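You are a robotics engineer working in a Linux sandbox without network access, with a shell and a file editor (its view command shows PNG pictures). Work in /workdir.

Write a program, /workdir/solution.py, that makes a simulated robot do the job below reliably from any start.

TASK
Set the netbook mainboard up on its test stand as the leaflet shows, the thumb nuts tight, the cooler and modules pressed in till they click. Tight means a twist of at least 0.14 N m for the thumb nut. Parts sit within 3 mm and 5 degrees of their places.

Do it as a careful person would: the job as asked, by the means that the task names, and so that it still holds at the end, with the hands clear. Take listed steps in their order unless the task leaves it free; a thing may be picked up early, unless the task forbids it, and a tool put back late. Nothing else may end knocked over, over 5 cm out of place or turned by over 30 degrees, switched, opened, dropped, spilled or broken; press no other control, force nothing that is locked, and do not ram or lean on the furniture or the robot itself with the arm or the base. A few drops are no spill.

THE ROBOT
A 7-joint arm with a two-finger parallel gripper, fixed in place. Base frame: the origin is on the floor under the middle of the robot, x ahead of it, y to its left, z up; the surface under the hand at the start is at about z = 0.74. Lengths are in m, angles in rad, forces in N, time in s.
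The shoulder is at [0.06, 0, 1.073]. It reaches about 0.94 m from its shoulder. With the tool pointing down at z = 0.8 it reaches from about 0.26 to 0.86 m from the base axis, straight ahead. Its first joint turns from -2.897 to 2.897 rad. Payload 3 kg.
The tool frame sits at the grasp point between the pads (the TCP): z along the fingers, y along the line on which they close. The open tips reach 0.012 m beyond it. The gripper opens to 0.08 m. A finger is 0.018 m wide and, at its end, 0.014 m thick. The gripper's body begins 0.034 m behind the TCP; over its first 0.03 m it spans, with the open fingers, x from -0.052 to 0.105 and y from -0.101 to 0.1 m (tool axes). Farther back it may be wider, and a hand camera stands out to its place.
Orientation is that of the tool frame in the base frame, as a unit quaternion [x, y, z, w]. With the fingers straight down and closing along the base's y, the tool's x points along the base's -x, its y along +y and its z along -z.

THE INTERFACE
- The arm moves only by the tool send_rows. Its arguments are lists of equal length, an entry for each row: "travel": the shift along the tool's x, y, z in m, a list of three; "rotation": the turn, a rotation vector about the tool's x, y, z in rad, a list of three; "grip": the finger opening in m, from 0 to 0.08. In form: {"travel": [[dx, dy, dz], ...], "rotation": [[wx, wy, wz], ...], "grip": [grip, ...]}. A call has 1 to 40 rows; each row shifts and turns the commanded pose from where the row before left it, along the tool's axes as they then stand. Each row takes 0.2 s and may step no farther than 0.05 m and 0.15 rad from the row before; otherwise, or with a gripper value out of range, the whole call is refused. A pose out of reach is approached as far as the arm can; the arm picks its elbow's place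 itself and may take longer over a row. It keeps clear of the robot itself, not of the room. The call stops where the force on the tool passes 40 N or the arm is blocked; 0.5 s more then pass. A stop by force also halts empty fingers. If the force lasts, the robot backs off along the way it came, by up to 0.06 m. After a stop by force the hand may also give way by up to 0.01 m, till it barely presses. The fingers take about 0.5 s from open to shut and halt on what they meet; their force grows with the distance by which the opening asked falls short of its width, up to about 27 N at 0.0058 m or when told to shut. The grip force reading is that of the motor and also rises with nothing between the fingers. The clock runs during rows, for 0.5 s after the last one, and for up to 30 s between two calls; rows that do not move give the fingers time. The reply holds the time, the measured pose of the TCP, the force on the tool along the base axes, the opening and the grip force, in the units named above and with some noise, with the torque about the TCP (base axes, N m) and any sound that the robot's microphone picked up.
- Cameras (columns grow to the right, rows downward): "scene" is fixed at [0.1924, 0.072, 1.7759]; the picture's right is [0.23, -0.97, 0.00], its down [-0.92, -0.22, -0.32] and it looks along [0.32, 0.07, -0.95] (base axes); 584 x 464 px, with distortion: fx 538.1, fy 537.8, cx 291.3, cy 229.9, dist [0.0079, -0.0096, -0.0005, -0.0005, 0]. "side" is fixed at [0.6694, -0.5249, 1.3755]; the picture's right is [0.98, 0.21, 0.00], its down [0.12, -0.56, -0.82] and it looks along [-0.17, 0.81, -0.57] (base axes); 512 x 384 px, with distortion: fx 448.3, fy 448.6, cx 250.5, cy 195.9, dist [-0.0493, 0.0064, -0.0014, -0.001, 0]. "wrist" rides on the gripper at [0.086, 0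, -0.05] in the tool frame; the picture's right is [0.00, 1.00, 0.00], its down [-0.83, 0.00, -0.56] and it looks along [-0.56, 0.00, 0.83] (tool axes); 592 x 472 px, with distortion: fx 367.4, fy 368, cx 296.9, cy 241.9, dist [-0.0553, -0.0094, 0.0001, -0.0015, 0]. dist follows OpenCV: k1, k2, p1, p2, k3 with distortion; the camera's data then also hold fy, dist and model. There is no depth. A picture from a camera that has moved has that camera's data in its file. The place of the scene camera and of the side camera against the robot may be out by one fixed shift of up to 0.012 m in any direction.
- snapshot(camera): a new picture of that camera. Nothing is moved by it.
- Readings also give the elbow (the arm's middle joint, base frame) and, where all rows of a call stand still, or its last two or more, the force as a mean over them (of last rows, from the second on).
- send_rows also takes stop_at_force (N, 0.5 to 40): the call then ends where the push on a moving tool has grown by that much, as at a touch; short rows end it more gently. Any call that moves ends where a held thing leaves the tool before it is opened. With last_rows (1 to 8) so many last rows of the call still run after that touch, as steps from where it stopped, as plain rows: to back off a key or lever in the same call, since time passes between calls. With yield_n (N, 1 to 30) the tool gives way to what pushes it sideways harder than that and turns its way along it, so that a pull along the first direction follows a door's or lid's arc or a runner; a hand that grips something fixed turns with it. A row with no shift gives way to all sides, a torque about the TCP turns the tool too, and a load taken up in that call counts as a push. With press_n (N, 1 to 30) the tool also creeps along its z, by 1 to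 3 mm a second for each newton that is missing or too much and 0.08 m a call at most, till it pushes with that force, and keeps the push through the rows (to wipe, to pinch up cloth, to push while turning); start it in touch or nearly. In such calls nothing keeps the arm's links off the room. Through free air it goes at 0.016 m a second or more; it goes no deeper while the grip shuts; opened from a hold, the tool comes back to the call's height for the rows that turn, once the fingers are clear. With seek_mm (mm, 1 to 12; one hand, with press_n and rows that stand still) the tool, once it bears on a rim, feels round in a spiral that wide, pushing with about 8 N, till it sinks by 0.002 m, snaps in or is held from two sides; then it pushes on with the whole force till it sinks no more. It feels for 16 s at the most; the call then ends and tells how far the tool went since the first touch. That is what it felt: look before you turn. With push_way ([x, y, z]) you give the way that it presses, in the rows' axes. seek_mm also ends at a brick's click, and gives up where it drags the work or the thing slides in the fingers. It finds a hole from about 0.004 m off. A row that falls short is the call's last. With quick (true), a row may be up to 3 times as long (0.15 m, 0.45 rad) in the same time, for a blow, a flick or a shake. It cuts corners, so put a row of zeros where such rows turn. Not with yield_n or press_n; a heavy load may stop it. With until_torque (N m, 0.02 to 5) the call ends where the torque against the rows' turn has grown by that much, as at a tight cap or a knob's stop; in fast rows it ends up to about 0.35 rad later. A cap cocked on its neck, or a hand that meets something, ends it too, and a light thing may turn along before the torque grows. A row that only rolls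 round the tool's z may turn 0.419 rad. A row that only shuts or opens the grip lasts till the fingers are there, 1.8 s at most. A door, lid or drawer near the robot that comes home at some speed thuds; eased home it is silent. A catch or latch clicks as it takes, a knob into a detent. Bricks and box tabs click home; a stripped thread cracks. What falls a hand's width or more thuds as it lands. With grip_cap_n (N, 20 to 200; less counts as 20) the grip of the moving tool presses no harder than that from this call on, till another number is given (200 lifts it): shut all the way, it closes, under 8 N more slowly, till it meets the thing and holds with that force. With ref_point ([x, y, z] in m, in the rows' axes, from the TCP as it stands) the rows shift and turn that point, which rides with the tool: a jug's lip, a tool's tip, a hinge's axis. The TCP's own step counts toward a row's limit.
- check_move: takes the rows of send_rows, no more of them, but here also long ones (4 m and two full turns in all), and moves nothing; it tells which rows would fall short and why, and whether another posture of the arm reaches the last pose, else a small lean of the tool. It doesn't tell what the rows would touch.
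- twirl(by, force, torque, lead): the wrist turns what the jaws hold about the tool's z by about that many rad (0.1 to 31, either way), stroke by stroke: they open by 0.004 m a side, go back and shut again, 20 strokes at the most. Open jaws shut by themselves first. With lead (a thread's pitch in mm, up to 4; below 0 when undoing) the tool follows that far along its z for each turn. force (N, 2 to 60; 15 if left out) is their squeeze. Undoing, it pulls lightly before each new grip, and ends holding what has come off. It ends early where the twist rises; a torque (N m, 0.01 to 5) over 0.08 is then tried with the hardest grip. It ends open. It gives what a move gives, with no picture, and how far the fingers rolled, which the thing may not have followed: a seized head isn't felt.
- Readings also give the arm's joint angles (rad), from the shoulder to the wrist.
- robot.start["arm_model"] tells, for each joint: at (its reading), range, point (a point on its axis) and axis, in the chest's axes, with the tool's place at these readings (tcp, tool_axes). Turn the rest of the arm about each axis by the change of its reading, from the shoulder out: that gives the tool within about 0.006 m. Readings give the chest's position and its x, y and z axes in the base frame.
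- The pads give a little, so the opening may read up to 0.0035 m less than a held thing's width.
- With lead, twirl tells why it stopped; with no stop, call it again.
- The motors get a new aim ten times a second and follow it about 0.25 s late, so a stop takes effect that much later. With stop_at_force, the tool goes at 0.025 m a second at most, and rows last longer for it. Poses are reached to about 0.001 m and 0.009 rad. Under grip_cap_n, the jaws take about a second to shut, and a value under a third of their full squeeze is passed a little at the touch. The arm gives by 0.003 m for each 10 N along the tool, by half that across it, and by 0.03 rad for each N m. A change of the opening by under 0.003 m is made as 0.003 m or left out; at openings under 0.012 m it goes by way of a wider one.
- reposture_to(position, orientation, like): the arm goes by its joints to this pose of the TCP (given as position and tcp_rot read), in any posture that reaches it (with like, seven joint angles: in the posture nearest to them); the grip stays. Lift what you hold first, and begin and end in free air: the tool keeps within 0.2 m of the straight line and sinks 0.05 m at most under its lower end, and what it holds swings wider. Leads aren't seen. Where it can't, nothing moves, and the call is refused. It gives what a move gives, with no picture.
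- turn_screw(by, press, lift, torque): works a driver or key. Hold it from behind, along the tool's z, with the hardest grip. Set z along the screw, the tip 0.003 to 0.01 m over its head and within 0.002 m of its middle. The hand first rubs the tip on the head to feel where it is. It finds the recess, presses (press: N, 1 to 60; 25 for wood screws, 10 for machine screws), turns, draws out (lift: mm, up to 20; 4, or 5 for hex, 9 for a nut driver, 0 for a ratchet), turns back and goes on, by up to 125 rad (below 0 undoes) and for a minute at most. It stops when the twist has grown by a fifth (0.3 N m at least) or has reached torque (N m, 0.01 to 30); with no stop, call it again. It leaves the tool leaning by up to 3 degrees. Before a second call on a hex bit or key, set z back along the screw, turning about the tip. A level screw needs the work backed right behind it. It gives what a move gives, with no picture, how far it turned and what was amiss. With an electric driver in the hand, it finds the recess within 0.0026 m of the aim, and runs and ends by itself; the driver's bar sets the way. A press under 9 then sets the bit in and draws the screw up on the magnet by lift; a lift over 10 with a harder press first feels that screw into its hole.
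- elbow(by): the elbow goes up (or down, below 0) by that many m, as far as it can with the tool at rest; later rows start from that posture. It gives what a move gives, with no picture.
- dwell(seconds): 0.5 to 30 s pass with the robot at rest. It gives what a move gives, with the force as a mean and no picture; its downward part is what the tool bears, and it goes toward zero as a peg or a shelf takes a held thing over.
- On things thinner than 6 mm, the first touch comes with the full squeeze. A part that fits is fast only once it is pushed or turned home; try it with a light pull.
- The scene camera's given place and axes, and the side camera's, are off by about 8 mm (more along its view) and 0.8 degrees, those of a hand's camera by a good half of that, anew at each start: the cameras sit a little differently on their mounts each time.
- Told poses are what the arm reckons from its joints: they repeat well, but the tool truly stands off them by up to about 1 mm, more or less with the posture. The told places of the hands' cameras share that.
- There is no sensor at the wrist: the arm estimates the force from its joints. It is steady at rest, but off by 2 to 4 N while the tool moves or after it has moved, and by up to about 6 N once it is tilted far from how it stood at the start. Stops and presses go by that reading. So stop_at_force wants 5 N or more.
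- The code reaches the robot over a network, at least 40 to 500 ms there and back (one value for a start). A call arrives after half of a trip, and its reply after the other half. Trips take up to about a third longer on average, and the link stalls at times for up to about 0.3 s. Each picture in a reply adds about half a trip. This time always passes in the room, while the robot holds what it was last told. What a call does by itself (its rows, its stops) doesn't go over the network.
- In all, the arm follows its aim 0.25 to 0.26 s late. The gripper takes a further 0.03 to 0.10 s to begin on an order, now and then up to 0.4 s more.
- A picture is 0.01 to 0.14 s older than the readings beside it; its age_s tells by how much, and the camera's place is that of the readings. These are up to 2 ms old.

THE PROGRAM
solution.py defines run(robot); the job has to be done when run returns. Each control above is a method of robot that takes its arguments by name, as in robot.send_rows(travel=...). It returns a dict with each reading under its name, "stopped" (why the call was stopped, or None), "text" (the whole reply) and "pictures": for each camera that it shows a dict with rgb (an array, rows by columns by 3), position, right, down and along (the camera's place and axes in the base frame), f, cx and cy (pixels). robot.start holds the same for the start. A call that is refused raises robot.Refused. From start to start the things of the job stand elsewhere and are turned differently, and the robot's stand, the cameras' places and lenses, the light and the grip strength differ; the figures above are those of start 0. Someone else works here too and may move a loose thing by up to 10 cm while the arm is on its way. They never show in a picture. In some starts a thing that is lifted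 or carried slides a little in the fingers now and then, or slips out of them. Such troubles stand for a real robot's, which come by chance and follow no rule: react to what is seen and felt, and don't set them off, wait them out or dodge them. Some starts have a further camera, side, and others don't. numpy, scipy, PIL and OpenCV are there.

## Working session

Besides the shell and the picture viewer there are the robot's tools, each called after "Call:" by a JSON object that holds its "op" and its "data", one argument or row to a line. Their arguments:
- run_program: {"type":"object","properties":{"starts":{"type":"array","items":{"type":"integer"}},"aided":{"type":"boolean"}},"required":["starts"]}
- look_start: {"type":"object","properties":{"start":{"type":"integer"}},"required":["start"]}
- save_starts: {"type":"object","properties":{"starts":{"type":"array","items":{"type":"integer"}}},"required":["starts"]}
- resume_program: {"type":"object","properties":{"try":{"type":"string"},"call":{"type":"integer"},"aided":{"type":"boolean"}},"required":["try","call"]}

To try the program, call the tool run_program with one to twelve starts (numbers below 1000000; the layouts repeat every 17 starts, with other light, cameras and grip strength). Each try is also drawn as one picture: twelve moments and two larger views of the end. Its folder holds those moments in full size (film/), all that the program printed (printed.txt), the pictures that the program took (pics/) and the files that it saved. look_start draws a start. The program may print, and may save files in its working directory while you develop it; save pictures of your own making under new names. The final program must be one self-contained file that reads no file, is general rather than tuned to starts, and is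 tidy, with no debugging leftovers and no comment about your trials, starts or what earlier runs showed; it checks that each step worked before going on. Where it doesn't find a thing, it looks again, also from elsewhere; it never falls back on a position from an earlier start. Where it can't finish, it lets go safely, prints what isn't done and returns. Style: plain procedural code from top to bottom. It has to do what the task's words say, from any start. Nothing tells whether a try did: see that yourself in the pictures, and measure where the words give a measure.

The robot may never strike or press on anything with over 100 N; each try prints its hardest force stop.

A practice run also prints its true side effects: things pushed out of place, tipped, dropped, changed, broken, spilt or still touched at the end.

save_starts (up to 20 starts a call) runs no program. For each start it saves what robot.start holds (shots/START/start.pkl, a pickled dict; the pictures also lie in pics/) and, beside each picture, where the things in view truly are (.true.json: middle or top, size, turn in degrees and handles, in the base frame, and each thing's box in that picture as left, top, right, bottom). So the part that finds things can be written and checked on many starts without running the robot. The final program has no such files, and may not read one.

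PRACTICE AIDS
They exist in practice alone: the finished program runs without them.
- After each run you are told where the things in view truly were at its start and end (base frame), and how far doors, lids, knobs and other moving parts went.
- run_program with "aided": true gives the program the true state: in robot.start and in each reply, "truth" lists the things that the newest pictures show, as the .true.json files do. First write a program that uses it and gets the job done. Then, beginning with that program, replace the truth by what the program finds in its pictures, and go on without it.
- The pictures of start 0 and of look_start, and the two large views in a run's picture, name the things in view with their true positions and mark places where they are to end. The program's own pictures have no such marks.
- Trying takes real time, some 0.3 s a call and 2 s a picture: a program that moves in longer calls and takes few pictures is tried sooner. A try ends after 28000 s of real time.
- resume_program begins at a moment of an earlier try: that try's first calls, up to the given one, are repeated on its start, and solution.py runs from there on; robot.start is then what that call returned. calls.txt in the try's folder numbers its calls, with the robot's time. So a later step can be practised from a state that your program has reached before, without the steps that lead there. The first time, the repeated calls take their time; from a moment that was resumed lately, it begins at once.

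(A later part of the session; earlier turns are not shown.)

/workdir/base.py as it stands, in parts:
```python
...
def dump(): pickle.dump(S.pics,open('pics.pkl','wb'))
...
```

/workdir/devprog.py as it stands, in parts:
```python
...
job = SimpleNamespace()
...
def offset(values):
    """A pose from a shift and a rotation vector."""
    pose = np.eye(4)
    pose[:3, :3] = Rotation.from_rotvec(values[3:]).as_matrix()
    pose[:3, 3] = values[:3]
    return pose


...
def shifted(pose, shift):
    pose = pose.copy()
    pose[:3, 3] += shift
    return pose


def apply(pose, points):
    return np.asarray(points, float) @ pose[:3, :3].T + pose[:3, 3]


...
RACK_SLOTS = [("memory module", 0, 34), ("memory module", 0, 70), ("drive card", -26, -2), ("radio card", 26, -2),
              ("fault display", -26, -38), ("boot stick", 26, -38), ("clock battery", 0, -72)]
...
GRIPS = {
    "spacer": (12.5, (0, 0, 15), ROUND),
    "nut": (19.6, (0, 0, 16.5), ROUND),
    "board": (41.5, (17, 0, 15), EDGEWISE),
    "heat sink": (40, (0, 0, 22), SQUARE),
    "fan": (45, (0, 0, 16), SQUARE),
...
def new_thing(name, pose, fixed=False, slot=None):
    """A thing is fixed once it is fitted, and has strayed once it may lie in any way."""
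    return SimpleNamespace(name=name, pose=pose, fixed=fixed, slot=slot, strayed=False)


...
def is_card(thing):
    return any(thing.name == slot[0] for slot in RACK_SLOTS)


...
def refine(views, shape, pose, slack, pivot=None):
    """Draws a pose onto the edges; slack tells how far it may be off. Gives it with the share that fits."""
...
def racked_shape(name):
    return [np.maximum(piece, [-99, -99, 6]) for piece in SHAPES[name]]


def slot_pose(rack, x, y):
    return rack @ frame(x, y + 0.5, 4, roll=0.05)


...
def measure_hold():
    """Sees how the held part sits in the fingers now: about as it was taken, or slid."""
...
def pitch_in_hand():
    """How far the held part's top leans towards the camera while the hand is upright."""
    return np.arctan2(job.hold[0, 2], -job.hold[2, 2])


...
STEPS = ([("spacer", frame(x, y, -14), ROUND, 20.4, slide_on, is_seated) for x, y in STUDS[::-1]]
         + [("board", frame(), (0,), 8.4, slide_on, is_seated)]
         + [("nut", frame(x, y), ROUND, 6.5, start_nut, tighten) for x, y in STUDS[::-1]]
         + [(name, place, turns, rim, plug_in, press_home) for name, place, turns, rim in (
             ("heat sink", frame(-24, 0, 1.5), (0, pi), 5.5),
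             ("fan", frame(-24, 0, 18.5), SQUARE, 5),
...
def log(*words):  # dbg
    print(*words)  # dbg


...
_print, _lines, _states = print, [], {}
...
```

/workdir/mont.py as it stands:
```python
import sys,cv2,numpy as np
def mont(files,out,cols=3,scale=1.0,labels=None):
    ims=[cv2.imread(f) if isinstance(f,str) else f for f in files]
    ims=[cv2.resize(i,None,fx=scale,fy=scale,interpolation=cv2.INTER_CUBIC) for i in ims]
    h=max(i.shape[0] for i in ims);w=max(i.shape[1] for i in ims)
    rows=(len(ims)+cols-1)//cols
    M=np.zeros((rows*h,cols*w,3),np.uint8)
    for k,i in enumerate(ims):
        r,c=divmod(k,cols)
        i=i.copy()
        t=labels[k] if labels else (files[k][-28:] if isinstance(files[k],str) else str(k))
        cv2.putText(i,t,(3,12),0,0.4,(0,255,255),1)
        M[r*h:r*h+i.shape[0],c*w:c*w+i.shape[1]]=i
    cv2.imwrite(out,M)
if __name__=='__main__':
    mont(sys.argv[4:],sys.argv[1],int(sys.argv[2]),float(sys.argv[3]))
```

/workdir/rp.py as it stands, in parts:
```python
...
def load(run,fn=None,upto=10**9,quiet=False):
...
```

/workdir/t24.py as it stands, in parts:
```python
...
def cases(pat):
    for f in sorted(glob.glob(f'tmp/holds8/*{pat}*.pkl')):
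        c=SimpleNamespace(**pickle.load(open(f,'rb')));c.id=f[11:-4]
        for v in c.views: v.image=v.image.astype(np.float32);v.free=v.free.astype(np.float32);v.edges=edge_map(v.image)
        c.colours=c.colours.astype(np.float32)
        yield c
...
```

```bash
cd /workdir && cat src/g_steps.py src/z_run.py dev.py
```

```text
# ---------------------------------------------------------------- the steps of the leaflet

PITCH = 0.8
ATTEMPTS = 12


def slide_on(seat, rim):
    """Lets a spacer or the board down over the studs; tells whether it went on."""
    if lower(seat, rim) > 2 and not (feel_in(seat) and height_over(seat) < 5):
        return False
    let_go()
    return True


def is_seated(thing, seat):
    """Looks from above whether the thing lies on its seat."""
    if norm((job.tool - seat)[:2, 3]) > 25:
        travel(hand_pose(seat[:3, 3], bearing(seat[:3, 3])))
    pose, fit = refine([look()], SHAPES[thing.name], seat, (1.5, 1.5, 0, 0, 0, 0.01))
    log('  seated', difference(seat, pose) * [1, 1, 1, 57, 57, 57], 'fit %.2f' % fit)  # dbg
    thing.pose = pose
    return fit > 0.22 and norm(difference(seat, pose)[:3]) < 2.5


def twirl(nut, turn):
    """Turns a nut down its thread with a light grip; tells whether it has stopped."""
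    note(job.robot.twirl(by=turn, force=15, torque=0.2, lead=PITCH))
    job.aim = job.tool
    nut.pose = shifted(nut.pose, -UP * PITCH * job.reading["fingers rolled"] / (2 * pi))
    log('  twirl', (job.tool - nut.pose)[:3, 3], '%.1f' % (nut.pose - job.board)[2, 3], job.reading["fingers rolled"], round(job.gap), (job.reading["stopped"] or '')[:40], job.reading.get("heard"))  # dbg
    return "twist" in (job.reading["stopped"] or "")


def start_nut(seat, rim):
    """Sets a nut on its stud and gives it a first turn; tells whether it went on."""
    if lower(seat, rim) > 5.4 and not feel_in(seat):
        return False
    twirl(hand_over(), 6)
    return True


def twists(opening):
    """What the wrist reads as twist while the fingers roll on with this opening."""
    start, readings = job.aim, []
    set_fingers(opening)
    for k in range(1, 15):
        send([start @ frame(yaw=0.11 * k)], loaded=True)
        readings.append(job.reading["ft_torque"][2])
    set_fingers(24)
    move(start)
    return np.array(readings)


def tighten(nut, seat):
    """Runs the nut down, then turns with the full grip till the twist shows that it is tight."""
    def go_to(height):
        point = seat[:3, 3] + height * UP
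        set_fingers(25)
        if norm(job.tool[:3, 3] - point) > 10:
            travel(hand_pose(point, bearing(point) + 0.8))
            reach_for(nut, hand_pose(point, bearing(point) + 0.8))
        point[:2] = (point[:2] + job.tool[:2, 3]) / 2
        send(sweep(job.aim, hand_pose(point, bearing(point) + 0.8)))

    for _ in range(10):
        go_to(20 + max((nut.pose - seat)[2, 3], 1.3))
        if twirl(nut, 10) or (nut.pose - seat)[2, 3] < -0.5:
            go_to(19.5)
            idle = twists(24).mean()
            # The knurl slips through the fingers tooth by tooth, so it is the peaks that count.
            peaks = [np.percentile(twists(0), 85) - idle for _ in range(3)]
            log('  twist', ' '.join('%.2f' % p for p in peaks), job.reading.get("heard"))  # dbg
            if np.median(peaks) >= 0.17:
                move(shifted(job.aim, 55 * UP), 8)
                return is_seated(nut, seat)
    set_fingers(25)
    return False


def push(travel_left):
    """Pushes down harder and harder, giving way sideways, till there is a click."""
    floor = job.tool[2, 3] - travel_left
    while not job.clicked and job.reading["ft_force"][2] < 32 and job.tool[2, 3] > floor:
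        if not move(shifted(job.aim, np.array(job.reading["ft_force"]) * [0.08, 0.08, 0] - 1.2 * UP), loaded=True):
            break
    log('  press %.1f' % (job.tool[2, 3] - floor - travel_left), job.reading["ft_force"], job.clicked)  # dbg


def wiggle(seat, depth):
    """Rubs the held part round on the rim of its socket under a light load, till it has sunk to this height."""
    middle, steps = job.tool, 0
    while steps < 22 and height_over(seat) > depth and not job.clicked:
        steps += 1
        radius, angle = 0.3 + 0.07 * steps, 1.3 * steps
        move(shifted(middle, [radius * np.cos(angle), radius * np.sin(angle), (job.tool - middle)[2, 3] - 1.4]), loaded=True)
    if steps: log('  wiggle', steps, (job.tool - middle)[:3, 3], job.reading["ft_force"])  # dbg
    if steps:
        move(job.tool, loaded=True)


def plug_in(seat, rim):
    """Pushes a part into its socket; tells whether it went in."""
    for shift in (0, 1.5, -1.5):
        # The fingers centre the part one way; across that, other places are tried where it meets the rim.
        if lower(shifted(seat, shift * unit(job.tool[:3, 0] * [1, 1, 0])), rim) < rim + 1.5:
            wiggle(seat, rim - 2.5)
        if height_over(seat) < rim - 1:
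            set_fingers(0)
            push(height_over(seat) + 3)
            log('  height %.1f' % height_over(seat))  # dbg
            if job.clicked or height_over(seat) < rim - 2.5:
                let_go()
                return True
        move(shifted(job.tool, (rim + 5 - height_over(seat)) * UP), 3)
        bring_over([seat])
    return False


def press_home(thing, seat):
    """Presses with the shut fingers on a part that stands in its socket and has not clicked yet."""
    if not job.clicked:
        set_fingers(0)
        top, points = apply(seat, (0, 0, bounds(thing.name)[1][2] + 12.2)), obstacles(without=thing)
        poses = [hand_pose(top, heading(seat) + yaw) for yaw in SQUARE]
        pose = max(poses, key=lambda pose: merit(pose, [8], points)[0] - 0.1 * abs(stance(pose) - stance(job.tool))[6])
        travel(pose)
        move(shifted(pose, 12 * UP), 10)
        descend(shifted(pose, -UP), 1.2, 7)
        push(job.tool[2, 3] - top[2] + 3)
        move(shifted(job.tool, 50 * UP), 8)
    is_seated(thing, seat)  # dbg
    thing.pose = seat
    return job.clicked


# Each step: the part, its place on the mounted board, the turns that look alike, the height of the rim
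# that it has to pass, the way to put it on and the way to make sure of it.
STEPS = ([("spacer", frame(x, y, -14), ROUND, 20.4, slide_on, is_seated) for x, y in STUDS[::-1]]
         + [("board", frame(), (0,), 8.4, slide_on, is_seated)]
         + [("nut", frame(x, y), ROUND, 6.5, start_nut, tighten) for x, y in STUDS[::-1]]
         + [(name, place, turns, rim, plug_in, press_home) for name, place, turns, rim in (
             ("heat sink", frame(-24, 0, 1.5), (0, pi), 5.5),
             ("fan", frame(-24, 0, 18.5), SQUARE, 5),
             ("memory module", frame(14, 12, 0, pi / 2), (0,), 6),
             ("memory module", frame(35, 12, 0, pi / 2), (0,), 6),
             ("drive card", frame(-24, 43), (0,), 6),
             ("radio card", frame(-24, -43), (0,), 6),
             ("fault display", frame(24, -44), (0,), 6),
             ("boot stick", frame(60, 0, 0, pi / 2), (0,), 11),
             ("clock battery", frame(-66, 0, 0, pi / 2), (0,), 6))])


def choose_part(name, seat):
    """The part to use next: one that is already in work, else the first in the rack or the nearest."""
    for turn in (0.0, 1.3, -1.3):
        loose = [thing for thing in job.things if thing.name == name and not thing.fixed]
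        if loose:
            return min(loose, key=lambda thing: thing.slot[2] if thing.slot
                       else norm((thing.pose - seat)[:2, 3]) - 1000 * thing.strayed)
        survey(survey_views(turn))
    raise Lost(f"no {name} was found")


def seat_under(thing, seats, rim):
    """The seat that a thing already stands on, if any."""
    for seat in seats:
        off = difference(seat, thing.pose)
        if norm(off[:2]) < 2.5 and off[2] < min(rim, 6.5) and norm(off[3:]) < 0.2:
            return seat
    return None


def fit_part(name, seats, rim, put_on, secure):
    """Fetches a part and fits it on its seat, looking for it anew whenever something goes wrong."""
    job.clicked, doubts = False, 0
    for attempt in range(ATTEMPTS):
        checkpoint()  # dbg
        try:
            if job.missing is not None:
                find_again(job.missing, 110)
                job.missing = None
            thing = job.held or choose_part(name, seats[0])
            log(name, 't %.0f' % job.reading["t"], 'call', len(job.robot.log))  # dbg
            seat = seat_under(thing, seats, rim) if doubts < 2 else None
            if seat is None:
                if job.held is None:
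                    fetch(thing, seats)
                inject(thing)  # dbg
                seat = bring_over(seats)
                job.clicked, doubts = False, 0
                if not put_on(seat, rim):
                    if attempt % 2:
                        set_down(-pitch_in_hand())
                    print(f"Trying again: the {name} did not go on.")
                    continue
            if secure(thing, seat):
                thing.fixed = True
                return
            print(f"Trying again: the {name} is not home.")
            job.missing, doubts = thing, doubts + 1
        except Slipped as trouble:
            print(f"Trying again: {trouble}.")
            log('  at call', len(job.robot.log) - 1, job.tool[:3, 3])  # dbg
            job.missing = hand_over()
        except Trouble as trouble:
            print(f"Trying again: {trouble}.")
            if job.held is None and job.missing is None:
                back_off()
                if thing.strayed:
                    job.missing = thing
                else:
                    survey(survey_views(attempt * 1.3))
    raise Lost(f"the {name} would not go on")


def measure_board():
    """Sees where the board has come to lie, within the play of its holes."""
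    views = []
    for turn in (pi / 2, pi):
        travel(hand_pose(job.board[:3, 3] + 90 * UP, heading(job.board) + turn))
        views.append(look())
    pose, fit = refine(views, SHAPES["board"], job.board, (1, 1, 0.1, 0, 0, 0.01))
    log('board', difference(job.board, pose) * [1, 1, 1, 57, 57, 57], fit)  # dbg
    job.board = pose


def assemble():
    if not job.things:  # dbg
      calibrate(find_stand())
      survey(survey_views(0))
    for name, place, turns, *way in STEPS[job.done:]:
        if name == "heat sink":
            measure_board()
        fit_part(name, [job.board @ place @ frame(yaw=turn) for turn in turns], *way)
        job.done += 1


def log(*words):  # dbg
    print(*words)  # dbg


def withdraw():
    """Puts down what is still held and takes the hand away."""
    try:
        if job.held is not None:
            set_down(-pitch_in_hand())
    except (Trouble, job.robot.Refused):
        job.held = None
    back_off()
    move(raised(job.aim, job.table + 120), 8)


def run(robot):
    job.robot, job.clicked, job.opening, job.eye, job.table = robot, False, 80.0, np.eye(4), TABLE_HEIGHT
    job.things, job.racked, job.colours, job.held, job.missing, job.done = [], list(RACK_SLOTS), {}, None, None, 0
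    note(robot.start)
    job.aim = job.tool
    restore()  # dbg
    try:
        assemble()
        print("The mainboard is set up.")
    except (Trouble, Lost, robot.Refused) as trouble:
        print(f"Not finished: {trouble}. Still to be fitted: {', '.join(step[0] for step in STEPS[job.done:])}.")
    withdraw()


# ---- development tail
import pickle as _pk, os as _os, traceback as _tb
np.set_printoptions(precision=1, suppress=True, linewidth=200)
_RESUME = None


def _pack(r):
    r = dict(r)
    if r.get('pictures'):
        r['pictures'] = {c: dict(p, rgb=cv2.imencode('.png', p['rgb'])[1]) for c, p in r['pictures'].items()}
    return r


def _unpack(r):
    r = dict(r)
    if r.get('pictures'):
        r['pictures'] = {c: dict(p, rgb=cv2.imdecode(p['rgb'], 1)) for c, p in r['pictures'].items()}
    return r


class _End(BaseException):
    pass


class _Log:
    def __init__(self, robot, old=None, upto=0):
        self.r, self.old, self.upto = robot, old, upto
        self.start = _unpack(old[0][2]) if old else robot.start
        self.log = [('start', {}, _pack(self.start))]
        self.Refused = robot.Refused if robot else RuntimeError

    def __getattr__(self, name):
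        def call(**kw):
            n = len(self.log)
            if self.old and n <= self.upto:
                if n >= len(self.old) or self.old[n][0] != name:
                    raise _End('replay diverged at call %d' % n)
                self.log.append(self.old[n])
                return _unpack(self.old[n][2])
            if self.r is None:
                raise _End('end of log')
            r = getattr(self.r, name)(**kw)
            self.log.append((name, kw, _pack(r)))
            return r
        return call


_run = run
_print, _lines, _states = print, [], {}


def print(*a):
    _lines.append(' '.join(str(x) for x in a))


def checkpoint():
    import zlib
    _states[len(job.robot.log) - 1 + _BASE] = zlib.compress(_pk.dumps({k: v for k, v in vars(job).items() if k != 'robot'}), 1)


def load_state(run, call):
    import zlib
    vars(job).update(_pk.loads(zlib.decompress(_pk.load(open('/workdir/runs/%s/states.pkl' % run, 'rb'))[call])))


def restore():
    "finds the checkpoint that matches the moment resumed"
    global _BASE
    start = job.robot.start
    if _RESUME and start["t"] > 1:
        import zlib
        best = []
        for run, call, inj in _RESUME:
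            state = _pk.loads(zlib.decompress(_pk.load(open('/workdir/runs/%s/states.pkl' % run, 'rb'))[call]))
            best.append((norm(state['tool'][:3, 3] - job.tool[:3, 3]) + abs(state['reading']['t'] - start['t']), run, call, inj))
        _, run, call, inj = min(best)
        print('resumed', run, call, inj, '%.1f' % _)
        load_state(run, call)
        _BASE = call
        _INJECT.update(inj)
        globals()['ATTEMPTS'] = inj.get('attempts', 12)


_BASE = 0


def run(robot):
    log = _Log(robot)
    try:
        _run(log)
    except BaseException:
        print(_tb.format_exc()[-900:])
    finally:
        _pk.dump(log.log, open('log.pkl', 'wb'))
        _pk.dump(_states, open('states.pkl', 'wb'))
        open('out.txt', 'w').write('\n'.join(_lines) + '\n')
        _print('\n'.join([l[:150] for l in _lines if l.startswith(('Try', 'Not', 'The'))][-6:] + [_lines[-1][-200:]]))


_INJECT = {}


def inject(thing):
    "fault injection: drop a part once, at a share of the way to the board"
    if _INJECT.get('stop') is not None and job.done > _INJECT['stop']:
        raise _End('stop')
    if _INJECT.get(thing.name):
        share = _INJECT[thing.name].pop(0)
        goal = job.aim.copy(); goal[:2, 3] += share * (job.board[:2, 3] - goal[:2, 3])
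        route = plan_route([job.aim, shifted(goal, 5 * UP)])
        send(route[:-2]); job.opening = job.gap + 8
        print('  injected drop', thing.name, len(job.robot.log))
        send(route[-2:] + [shifted(route[-1], 14 * unit((job.board[:3, 3] - goal[:3, 3]) * [1, 1, 0]))])


_fit_part = fit_part


def fit_part(name, *a):
    "in tests, a failed step does not end the run, and steps can be left out"
    if _INJECT.get('only') and name not in _INJECT['only']:
        return
    try:
        _fit_part(name, *a)
    except Lost as e:
        if not _INJECT.get('go on'):
            raise
        print('Not finished (test goes on):', e)
        job.missing = None
        withdraw()
```

```bash
cd /workdir && cat t24.py t25.py ed.py && sed -n 1,60p t11.py && ls tmp/holds8 | head -30 && cat t3.py
```

```text
from t11 import *
import glob,sys
def cases(pat):
    for f in sorted(glob.glob(f'tmp/holds8/*{pat}*.pkl')):
        c=SimpleNamespace(**pickle.load(open(f,'rb')));c.id=f[11:-4]
        for v in c.views: v.image=v.image.astype(np.float32);v.free=v.free.astype(np.float32);v.edges=edge_map(v.image)
        c.colours=c.colours.astype(np.float32)
        yield c
if __name__=='__main__':
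    np.set_printoptions(precision=2,suppress=True)
    models={'cloc':(lambda d:stood_up(cylinder(0,d[0],d[1],-d[2],d[2]),box(0,4.5,d[3],9,-d[4],d[4])),[18,10.4,2.4,9,2.3]),
            'boot':(lambda d:stood_up(box(0,(d[0]+d[1])/2,d[2],d[1]-d[0],-d[3],d[3]),box(0,d[0]/2,d[4],d[0],-d[5],d[5])),[12,46,17,3.3,12,2.25])}
    ims=[]
    for k,(mk,d0) in models.items():
        C=list(cases(k));name=C[0].name
        for c in C[:3]:
            ims+=[overlay(c.views[1],racked_shape(name),c.taken,220),overlay(c.views[2],SHAPES[name],c.views[2].tool@c.hold,220)]
    mont(ims,'tmp/a.png',6,1)
from t24 import *
np.set_printoptions(precision=2,suppress=True)
models={'cloc':(lambda d:stood_up(cylinder(0,d[0],d[1],-d[2],d[2]),box(0,4.5+d[5],d[3],9,-d[4],d[4])),[18,10.3,2.0,9,2.3,0]),
        'boot':(lambda d:stood_up(box(0,(d[0]+d[1])/2,d[2],d[1]-d[0],-d[3],d[3]),box(0,6+d[6],d[4],12,-d[5],d[5])),[12,46,16.8,3.0,12,2.25,0])}
for k,(mk,d0) in models.items():
    C=list(cases(k));name=C[0].name;n=len(d0)
    views=[v for c in C for v in c.views]
    racks=[]
    for c in C:
        rack=next(t for t in c.things if t.name=='rack').pose
        racks.append(slot_pose(rack,*next(s for s in RACK_SLOTS if s[0]==name)[1:]))
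    def fn_(x):
        ps=[]
        for i,c in enumerate(C):
            p=x[n+1+6*i:n+7+6*i]
            pose=racks[i]@frame(p[0],p[1],0,roll=p[2]/50)
            pose[2,3]=racks[i][2,3]+p[5]*.3
            h=inv(c.views[1].tool)@pose
            h=shifted(h,[0,-apply(h,GRIPS[name][1])[1]+p[3],0])
            t=c.views[2].tool
            ps+=[pose,pose,t@frame(z=4,roll=p[4]/50)@frame(z=-4)@h]
        sh=mk(x[:n]);return sh,ps
    x=np.r_[d0,0,np.zeros(6*len(C))]
    for i,c in enumerate(C):
        d=difference(racks[i],c.taken);x[n+1+6*i:n+4+6*i]=d[0],d[1],d[3]*50
    x=fitdims(views,fn_,x,2)
    p=x[n+1:].reshape(-1,6)
    pr(k,x[:n],'mean',p.mean(0),'std',p.std(0))
"sub(file, old, new): exact unique replacement; fn(file, name, text): replace a top-level function"
import re
def sub(f,old,new):
    p='/workdir/src/'+f;s=open(p).read();assert s.count(old)==1,(f,old,s.count(old));open(p,'w').write(s.replace(old,new))
def fn(f,name,text):
    p='/workdir/src/'+f;s=open(p).read()
    m=re.search(r'^def %s\(.*?(?=^\S|\Z)'%name,s,re.S|re.M) if False else re.search(r'^def %s\([^\n]*\n(?:(?:[ \t][^\n]*)?\n)*'%name,s,re.M);assert m,name
    open(p,'w').write(s[:m.start()]+(text.strip('\n')+'\n\n\n' if text.strip() else '')+s[m.end():])
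import builtins;pr=builtins.print
from t3 import *
def logged(run,calls,held=None):
    L=pickle.load(open(f'runs/{run}/log.pkl','rb'));out=[]
    for c in calls:
        k=c
        while 'position' not in L[k][2]: k-=1
        P.job.clicked=False;note(L[k][2]);P.job.robot=SimpleNamespace(snapshot=lambda camera:P._unpack(L[c][2]));P.job.held=held
        v=look();v.tool=P.job.tool;v.call=c;v.truth=L[c][2].get('truth');out.append(v)
    return out
if __name__=='__main__':
    load_state('024_start40',178)
    V=logged('024_start40',[142,144,146,148])
    rest=next(t for t in job.things if t.name=='rest').pose
    ims=[]
    for v in V[:2]:
        for z in (-2,-24):
            im=sample(v.image,project(v,grid(rest@frame(z=z),160,110,.4)))[::-1].astype(np.uint8).copy()
            for x in range(-80,81,10): cv2.line(im,(int((x+80)/.4),0),(int((x+80)/.4),8 if x else 20),(255,0,0))
            for y in range(-50,51,10): cv2.line(im,(0,int((55-y)/.4)),(8 if y else 20,int((55-y)/.4)),(255,0,0))
            ims.append(im)
    mont(ims,'tmp/a.png',2,1)
52_0061_space.pkl
52_0080_space.pkl
52_0123_space.pkl
52_0142_space.pkl
52_0161_board.pkl
52_0180_nut.pkl
52_0280_nut.pkl
52_0380_nut.pkl
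52_0494_nut.pkl
52_0598_heat .pkl
52_0625_fan.pkl
52_0657_memor.pkl
52_0699_memor.pkl
52_0726_drive.pkl
52_0750_radio.pkl
52_0772_fault.pkl
52_0801_boot .pkl
52_0848_clock.pkl
53_0067_space.pkl
53_0086_space.pkl
53_0105_space.pkl
53_0129_space.pkl
53_0151_board.pkl
53_0217_nut.pkl
53_0496_nut.pkl
53_0794_heat .pkl
53_0821_fan.pkl
53_0853_memor.pkl
53_0886_memor.pkl
53_0917_drive.pkl
import pickle,numpy as np,cv2
from devprog import *
import devprog as P
from mont import mont
H0=offset(pickle.load(open('ba1.pkl','rb'))[0]*[1e3,1e3,1e3,1,1,1])
def old(run):
    out=[]
    for p,pos,R in pickle.load(open(f'runs/{run}/pics.pkl','rb')):
        v=make_view(p);v.pose=v.told@H0;v.tool=np.eye(4);v.tool[:3,:3]=R;v.tool[:3,3]=pos*1e3;out.append(v)
    return out
def overlay(v,shape,pose,sc=3,pad=14,gam=.6,sp=3):
    pts,n,px,cl=nearest_edges(v,shape,pose,1.5)
    uv=project(v,apply(pose,pts))
    if not len(uv): return np.zeros((9,9,3),np.uint8)
    a=np.maximum(uv.min(0)-pad,0).astype(int);b=(uv.max(0)+pad).astype(int)
    im=(255*(v.image[a[1]:b[1],a[0]:b[0],::-1]/255)**gam).astype(np.uint8)
    if sc>20: sc=sc/max(im.shape[:2])
    im=cv2.resize(im,None,fx=sc,fy=sc,interpolation=cv2.INTER_CUBIC)
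    for q,c in zip((uv-a+.5)*sc-.5,cl): cv2.circle(im,tuple(int(round(t*8)) for t in q),7,(0,255,0) if c>.3 else (0,0,255),-1,cv2.LINE_AA,3)
    return im
def fitdims(views,fn,x,n=4):
    "fn(x)->(shape,[pose per view])"
    x=np.array(x,float)
    for it in range(n):
        sh,ps=fn(x);D=[]
        for vi,(v,p) in enumerate(zip(views,ps)):
            for k,c in enumerate(sh):
                pts,nn,px,cl=nearest_edges(v,[c],p,2.5 if it==0 else 1.5);c=c.reshape(-1,3)
                if len(pts):
                    # barycentric on nearest hull side
                    best=[]
                    I,J=np.triu_indices(len(c),1);d=c[J]-c[I];L=(d*d).sum(1)+1e-9
                    for q in pts:
                        t=np.clip(((q-c[I])*d).sum(1)/L,0,1);e=norm(c[I]+t[:,None]*d-q,axis=1)+1e-7*L;m=e.argmin();best.append((I[m],J[m],t[m]))
                    b=np.array(best);D.append((vi,k,b[:,0].astype(int),b[:,1].astype(int),b[:,2:],nn,px,cl))
        x0=x.copy()
        def f(x):
            sh,ps=fn(x)
            return np.concatenate([((project(views[vi],apply(ps[vi],sh[k].reshape(-1,3)[i]*(1-t)+sh[k].reshape(-1,3)[j]*t))-px)*nn).sum(1)*cl for vi,k,i,j,t,nn,px,cl in D]+[.05*(x-x0)])
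        x=least_squares(f,x,loss='soft_l1',f_scale=.3).x
    return x
if __name__=='__main__':
    W=old('005_start0');V=old('006_start0');A=old('007_start0');B=old('008_start0');C=old('010_start0')
    ims=[]
    for name,vs,g,turn in (('spacer',[W[16]],frame(324,210,740),0),('nut',[W[16]],frame(387,205,740),0),('heat sink',[W[15]],frame(839,192,740,1.3),.3),('heat sink',[C[0]],frame(839,192,740,1.3),.3),('fan',[W[13]],frame(676,65,740,.54),.3),('fan',[C[7]],frame(676,65,740,.54),.3),('board',[W[0]],frame(296,436,764,-.19),.1),('rack',[W[7]],frame(600,142,740,-.62),.1)):
        p,s=locate(vs,SHAPES[name],g,10,turn);print(name,p[:3,3],np.degrees(heading(p)).round(1),round(s,2));ims.append(overlay(vs[0],SHAPES[name],p,450))
    mont(ims,'tmp/a.png',4,1)
```

```bash
cd /workdir && cat t23.py st.py tr.py; ls runs | tail -30
```

```text
"collect in-hand cases from aided runs -> tmp/holds8/*.pkl"
import builtins;pr=builtins.print
import sys,glob,os,pickle,copy,re
import devprog as P
from devprog import *
os.makedirs('tmp/holds8',exist_ok=True)
class Got(BaseException): pass
class Rep:
    Refused=RuntimeError
    def __init__(s,L,n): s.L,s.log=L,[0]*(n+1)
    def __getattr__(s,name):
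        def call(**kw):
            n=len(s.log)
            while n<len(s.L) and s.L[n][0]!=name and name=='snapshot': 
                P.note(s.L[n][2]);n+=1;s.log.append(0)
            if n>=len(s.L): raise P._End()
            if s.L[n][0]!=name: return next(s.L[k][2] for k in range(n-1,0,-1) if 'position' in s.L[k][2])
            s.log.append(0);return P._unpack(s.L[n][2])
        return call
looks=[]
_look=P.look
def look2():
    v=_look();v.tool=job.tool;v.call=len(job.robot.log)-1;v.gap=job.gap;looks.append(v);return v
P.look=look2
def mh():
    look2();raise Got()
P.measure_hold=mh
_th=P.take_hold
def th(thing,*a):
    job.taken=thing.pose;_th(thing,*a)
P.take_hold=th
for run in sys.argv[1:]:
    L=pickle.load(open(f'runs/{run}/log.pkl','rb'))
    for c in sorted(pickle.load(open(f'runs/{run}/states.pkl','rb'))):
        load_state(run,c)
        if job.missing is not None or job.held is not None: continue
        job.robot=Rep(L,c);looks.clear()
        name,place,turns,*way=STEPS[job.done]
        P.ATTEMPTS=1
        try: P._fit_part(name,[job.board@place@frame(yaw=t) for t in turns],*way)
        except Got:
            vs=looks[-3:]
            for v in vs: v.image=v.image.astype(np.uint8);v.edges=None;v.free=v.free.astype(np.uint8)
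            pickle.dump(dict(run=run,name=name,views=vs,hold=job.hold,taken=job.taken,colours=job.colours[name].astype(np.float16),truth=L[vs[-1].call][2].get('truth'),board=job.board,things=[t for t in job.things]),open(f'tmp/holds8/{run[-2:]}_{vs[-1].call:04d}_{name[:5]}.pkl','wb'))
        except (P._End,Lost,Exception) as e: pr(run,c,name,type(e).__name__,e)
import re,glob,sys,numpy as np,collections
np.set_printoptions(precision=1,suppress=True,linewidth=200)
H=collections.defaultdict(list);W=[];T=collections.defaultdict(list);C=collections.defaultdict(list)
num=lambda s:[float(x) for x in re.findall(r'-?\d+\.?\d*',s)]
for f in sorted(sum([glob.glob(f'runs/{p}*/out.txt') for p in sys.argv[1:]],[])):
    for blk in re.split(r'\n(?=[a-z ]+ t \d+ call)',open(f).read()):
        name=blk.split(' t ')[0]
        if 'rescue' in blk or len(name)>20: continue
        m=re.search(r'hold near \[(.*?)\].*',blk)
        if m and 'SLID' not in m.group(0): H[name].append(num(m.group(1)))
        m=re.search(r'close \[(.*?)\]',blk)
        if m: C[name].append(num(m.group(1)))
        m=re.search(r'lower err .*? end \[(.*?)\]',blk)
        if m and 'wiggle' not in blk: T[name].append(num(m.group(1))[2])
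        if 'wiggle' in blk or 'SLID' in blk or len(re.findall('press',blk))>1:
            W.append(f[5:16]+' '+name[:7]+' '+' | '.join(re.sub(r' +',' ',re.sub(r'err \[.*?\] end|F \[.*|far.*SLID|far.*|\[[^\]]*,[^\]]*\]',lambda m:'SLID'+m.group(0)[3:24] if 'SLID' in m.group(0) else '',l)).strip() for l in blk.split('\n') if l.startswith(('  hold','  lower','  wiggle','  press','  height')))[:330])
for n in H: print(n[:8].ljust(8),len(H[n]),'hold',np.mean(H[n],0),np.std(H[n],0),'close',np.mean(C[n],0)[:4],np.std(C[n],0)[:4],'touch',np.percentile(T[n],[0,50,100]) if T[n] else '')
print('\n'.join(W))
"tr.py RUN name calls: truth of a thing at these calls, with the tool"
import pickle,sys,numpy as np
L=pickle.load(open(f'runs/{sys.argv[1]}/log.pkl','rb'))
for c in map(int,sys.argv[3].split(',')):
    print(c,L[c][0],L[c][2].get('position'),[(t['centre'],t['yaw'],t['tilt'],t['foot_top_z']) for t in L[c][2].get('truth',[]) if sys.argv[2] in t['name']])
025_start47
025_start52
025_start53
025_start57
026_start43
026_start44
026_start47
026_start52
026_start53
026_start54
026_start56
026_start57
026_start58
026_start63
027_start44
028_start57
029_start43
030_start54
031_start68
031_start69
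031_start70
031_start72
031_start74
031_start76
031_start77
031_start78
031_start79
031_start82
031_start83
031_start84
```

```bash
cd /workdir && cp -r src src_old9 && cat > t26.py <<'E'
"t26.py pattern: re-run close refine + measure_hold on the cases, compare with where the tool stood when the part was home"
from t24 import *
import devprog as P
np.set_printoptions(precision=1,suppress=True,linewidth=200)
_L={}
def home_tool(c):
    f='tmp/home_%s.pkl'%c.run
    if not os.path.exists(f):
        L=pickle.load(open(f'runs/{c.run}/log.pkl','rb'))
        pickle.dump([(n,kw.get('grip',[None])[-1],{k:r.get(k) for k in ('position','tcp_rot','finger_gap','heard','finger_force','ft_force')}) for n,kw,r in L],open(f,'wb'))
    L=pickle.load(open(f,'rb'))
    k=c.views[2].call+1
    while L[k][2]['position'] is None or L[k][2]['finger_force']>5: k+=1
    r=L[k-1][2]
    return offset(np.r_[1000*np.array(r["position"]),Rotation.from_quat(r["tcp_rot"]).as_rotvec()]),k
import os
def rerun(c,close=True):
    name=c.name;job.things=[t for t in c.things];job.colours={name:c.colours};job.robot=SimpleNamespace(log=[0])
    thing=new_thing(name,c.taken);hold=c.hold
    if close and is_card(thing):
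        rack=next(t for t in c.things if t.name=='rack').pose
        slot=min((s for s in RACK_SLOTS if s[0]==name),key=lambda s:norm((slot_pose(rack,*s[1:])-c.taken)[:3,3]))
        pose,fit=refine(c.views[:2],racked_shape(name),slot_pose(rack,*slot[1:]) if not hasattr(P,'item_pose') else P.item_pose(rack,slot),(1.5,1.5,0.3,0.05,0,0.03))
        # tool at the grip = the one that gave the saved hold
        tool=c.views[1].tool;point=GRIPS[name][1]
        h=inv(tool)@pose;held_at=apply(h,point)*[1,0,1];axis=np.sign(h[1,0])*np.array([1,0,0])
        h=offset(np.r_[0,0,0,np.cross(h[:3,:3]@axis,[0,1,0])])@h
        hold=shifted(h,held_at-apply(h,point))
    job.held,job.hold,job.tool=thing,hold,c.views[2].tool
    P.look=lambda:c.views[2]
    P._lines.clear();P.measure_hold()
    return hold,job.hold
if __name__=='__main__':
    for pat in sys.argv[1:]:
        E=[]
        for c in cases(pat):
            h0,h1=rerun(c);tool,k=home_tool(c)
            step=[s for s in STEPS if s[0]==c.name]
            seat=min((c.board@s[1] for s in step),key=lambda s:norm((s-tool)[:2,3]))
            e=[tool[:3,:3].T@((tool@h)[:3,3]-seat[:3,3]) for h in (h0,h1)]
            E.append(np.r_[e[0],e[1]])
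            if os.environ.get('V'): pr(c.id,e[0],e[1],'pitch %.0f'%np.degrees(pitch_in_hand()),P._lines[-1][7:])
        E=np.array(E);pr(pat,len(E),'median',np.median(E,0),'mad',1.48*np.median(abs(E-np.median(E,0)),0))
E
./build && V=1 python3 t26.py cloc boot 2>&1 | cut -c1-170
```

```text
52_0848_clock [ 0.5 -0.8  0.2] [-0.2 -0.2  0.6] pitch 1 near [-1.1 -0.   0.4 -1.7  1.  -0. ] 182 far [-2.5  1.   4.8] 186  call 0
53_1033_clock [-1.1 -1.  -3.1] [-1.6 -0.3 -3.3] pitch -2 near [-1.6 -0.3 -0.2 -2.6  2.8  0.3] 163 far [-2.2  0.   4.5] 158  call 0
54_0813_clock [-0.6  0.   0.1] [-0.7 -0.3  0.3] pitch -0 near [-0.4  0.   0.2  1.   0.8  0.1] 151 far [-1.7  0.9  2.7] 151  call 0
63_0899_clock [-0.  -1.1 -0.2] [ 0.2 -0.7  0.2] pitch 1 near [ 0.3 -0.8  0.5 -2.9 -0.1 -0.1] 164 far [-1.9  1.5  2.9] 157  call 0
68_0828_clock [-0.9 -0.1  1.1] [-0.3 -0.1  1.3] pitch 1 near [ 0.7 -0.5  0.2 -1.4 -0.2  0.1] 173 far [0.2 0.4 0.2] 171  call 0
69_1111_clock [-0.8 -2.   0. ] [-0.9 -0.6  0.7] pitch 1 near [-0.6 -0.3  0.8 -4.7  1.1 -0.1] 174 far [-1.7  1.3  3.6] 170  call 0
70_1070_clock [0.7 0.7 0.3] [-0.1  0.1  1. ] pitch -0 near [-1.  -0.3  0.7  0.8  0.5 -0. ] 181 far [-1.1  0.8  1.3] 182  call 0
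72_0815_clock [-0.7 -1.2  0.9] [-1.  -0.5  1.2] pitch -0 near [-0.7 -0.5  0.3 -3.2  1.1  0.4] 181 far [-0.6  0.2  0.8] 174  call 0
74_1024_clock [-0.3 -1.2 -0.4] [-0.9 -0.6  0.1] pitch 2 near [-0.6 -0.1  0.5 -1.9  0.1  0.1] 157 far [-1.8  1.2  2.3] 156  call 0
76_0794_clock [ 0.7  0.  -0.2] [-0.3 -0.1  0.2] pitch 2 near [-0.9 -0.1  0.5  0.1 -0.3  0.1] 205 far [-1.2  0.6 -0.2] 205  call 0
77_0834_clock [-1.  -0.1  0.2] [-1.8 -0.1  0.8] pitch 1 near [-0.8  0.1  0.6  0.5  0.2  0.2] 193 far [-1.2  0.8  1. ] 193  call 0
78_0921_clock [-1.1  0.1 -4. ] [-2.7  1.3 -3.4] pitch -0 near [-1.5 -0.1  0.6 -3.6 -0.2 -0.1] 149 far [-2.9  1.4  1.6] 147  call 0
79_0896_clock [-1.3 -0.3 -0.5] [-0.5 -0.3 -0.3] pitch -1 near [-0.4  0.3  0.2  0.9  3.1 -0.1] 201 far [-0.4  0.3  2.6] 201  call 0
83_0829_clock [-0.8 -0.4  0. ] [-1.3 -0.   0.2] pitch 2 near [-0.4  0.4  0.2  0.1 -0.2  0. ] 201 far [-0.6  0.3  0.1] 201  call 0
84_0802_clock [-0.3 -0.1  0.2] [-0.9 -0.3  0.1] pitch -0 near [-1.1 -0.1 -0.   0.4  1.4  0.1] 201 far [-1.9  0.3  3.2] 200  call 0
cloc 15 median [-0.7 -0.3  0.  -0.9 -0.3  0.2] mad [0.6 0.5 0.4 0.8 0.3 0.7]
52_0801_boot  [  3.5   0.1 -10.7] [-0.3 -0.3 -8. ] pitch 1 near [-0.3 -0.5  0.7 -0.1 -1.7 -0. ] 209 far [-0.1  2.8 -5.6] 218 SLID call 0
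53_0991_boot  [1.3 0.4 0.6] [-0.3  0.1  0.8] pitch -3 near [-0.8 -0.2  0.2  0.2 -1.2 -0.1] 214 far [ 0.9 -0.5 -2.8] 210  call 0
54_0786_boot  [1.4 0.2 0.7] [-0.2  0.   1. ] pitch -4 near [-0.3 -0.1  0.3  0.1 -2.  -0. ] 206 far [ 2.1 -0.9 -4.2] 205  call 0
63_0864_boot  [ 0.6 -0.3  0.8] [ 0.  -0.3  0.4] pitch -3 near [ 1.  -0.2 -0.3 -0.5 -2.5  0.1] 217 far [ 3.5 -1.2 -5. ] 216  call 0
68_0776_boot  [2.4 0.2 0.7] [-3.3 -0.   5. ] pitch -4 near [ 0.5 -0.7  0.5 -0.2 -3.3  0. ] 207 far [-4.9  4.3 -1.2] 218 SLID call 0
69_1069_boot  [ 0.8 -0.1  0.2] [ 0.6 -0.9  0.2] pitch -2 near [ 1.4 -0.7  0.   0.  -2.6 -0.3] 228 far [ 1.6  0.1 -3.3] 225  call 0
70_1037_boot  [1.3 0.3 1.3] [ 0.3 -0.1  1.6] pitch -3 near [ 0.2 -0.4  0.3  0.  -1.9  0.2] 199 far [ 3.2 -0.6 -5.3] 193  call 0
72_0779_boot  [0.9 0.5 0.9] [-0.2  0.5  1.5] pitch -2 near [ 0.2 -0.1  0.6 -0.2 -1.9  0.1] 212 far [-0.6  2.8 -4.2] 204  call 0
74_0978_boot  [1.  0.1 0.3] [ 0.  -0.2  0.3] pitch -3 near [ 0.4 -0.2  0.   0.2 -2.2 -0. ] 199 far [ 1.1 -0.3 -3.1] 199  call 0
76_0767_boot  [0.7 0.3 0.7] [-0.5  0.3  0.9] pitch -3 near [ 0.   0.2  0.2  0.4 -1.7 -0.1] 222 far [ 0.2  0.1 -2.1] 221  call 0
77_0796_boot  [1.2 0.3 0.7] [-1.3  0.3  1.3] pitch -2 near [-0.9 -0.   0.7  0.  -2.4 -0. ] 227 far [-1.2  2.4 -4.8] 226  call 0
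78_0880_boot  [ 1.   0.5 -0.1] [0.3 0.3 0.2] pitch -1 near [ 1.2 -0.1  0.4  0.1 -3.2 -0. ] 183 far [ 2.5 -0.2 -4.6] 185  call 0
79_0851_boot  [1.  0.2 0.7] [-0.6  0.1  0.7] pitch -1 near [ 0.8 -0.2  0.2 -0.  -3.8  0. ] 145 far [ 1.2  0.1 -4.4] 144  call 0
83_0785_boot  [1.7 0.1 0.3] [-0.2  0.5  0.5] pitch -4 near [-1.4  0.3  0.2 -0.1 -0.7  0.2] 224 far [-0.3 -0.2 -1.9] 223  call 0
84_0757_boot  [ 2.7 -0.1  0.5] [ 0.4 -0.2  1. ] pitch -2 near [-1.1 -0.1  0.5 -0.  -1.8 -0.1] 187 far [ 0.2  0.4 -3.9] 186  call 0
boot 15 median [ 1.2  0.2  0.7 -0.2  0.   0.8] mad [0.5 0.2 0.2 0.4 0.4 0.7]
```

```bash
cd /workdir && python3 t25.py; grep -n "slot_pose" src/*.py t2*.py | cut -c1-150
```

```text
cloc [17.92 10.54  1.7   9.17  2.11  0.22] mean [-0.03 -0.   -1.95 -0.03 -1.27 -0.01] std [0.18 0.34 0.77 0.26 1.62 0.93]
boot [12.04 45.79 16.71  3.63 11.92  1.92  0.41] mean [-0.03 -0.57 -3.52 -0.17  0.07  0.01] std [0.25 0.51 0.72 0.21 0.39 0.83]
src/e_survey.py:62:def slot_pose(rack, x, y):
src/e_survey.py:70:    return SHAPES[name] + [apply(slot_pose(np.eye(4), x, y), piece) for item, x, y in job.racked
src/e_survey.py:115:                job.things += [new_thing(slot[0], slot_pose(pose, *slot[1:]), slot=slot) for slot in job.racked]
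src/f_handle.py:79:            other.pose = slot_pose(pose, *other.slot[1:])
t25.py:11:        racks.append(slot_pose(rack,*next(s for s in RACK_SLOTS if s[0]==name)[1:]))
t25b.py:11:        racks.append(slot_pose(rack,*next(s for s in RACK_SLOTS if s[0]==name)[1:]))
t26.py:22:        slot=min((s for s in RACK_SLOTS if s[0]==name),key=lambda s:norm((slot_pose(rack,*s[1:])-c.taken)[:3,3]))
t26.py:23:        pose,fit=refine(c.views[:2],racked_shape(name),slot_pose(rack,*slot[1:]) if not hasattr(P,'item_pose') else P.item_pose(rack,slot),(
```

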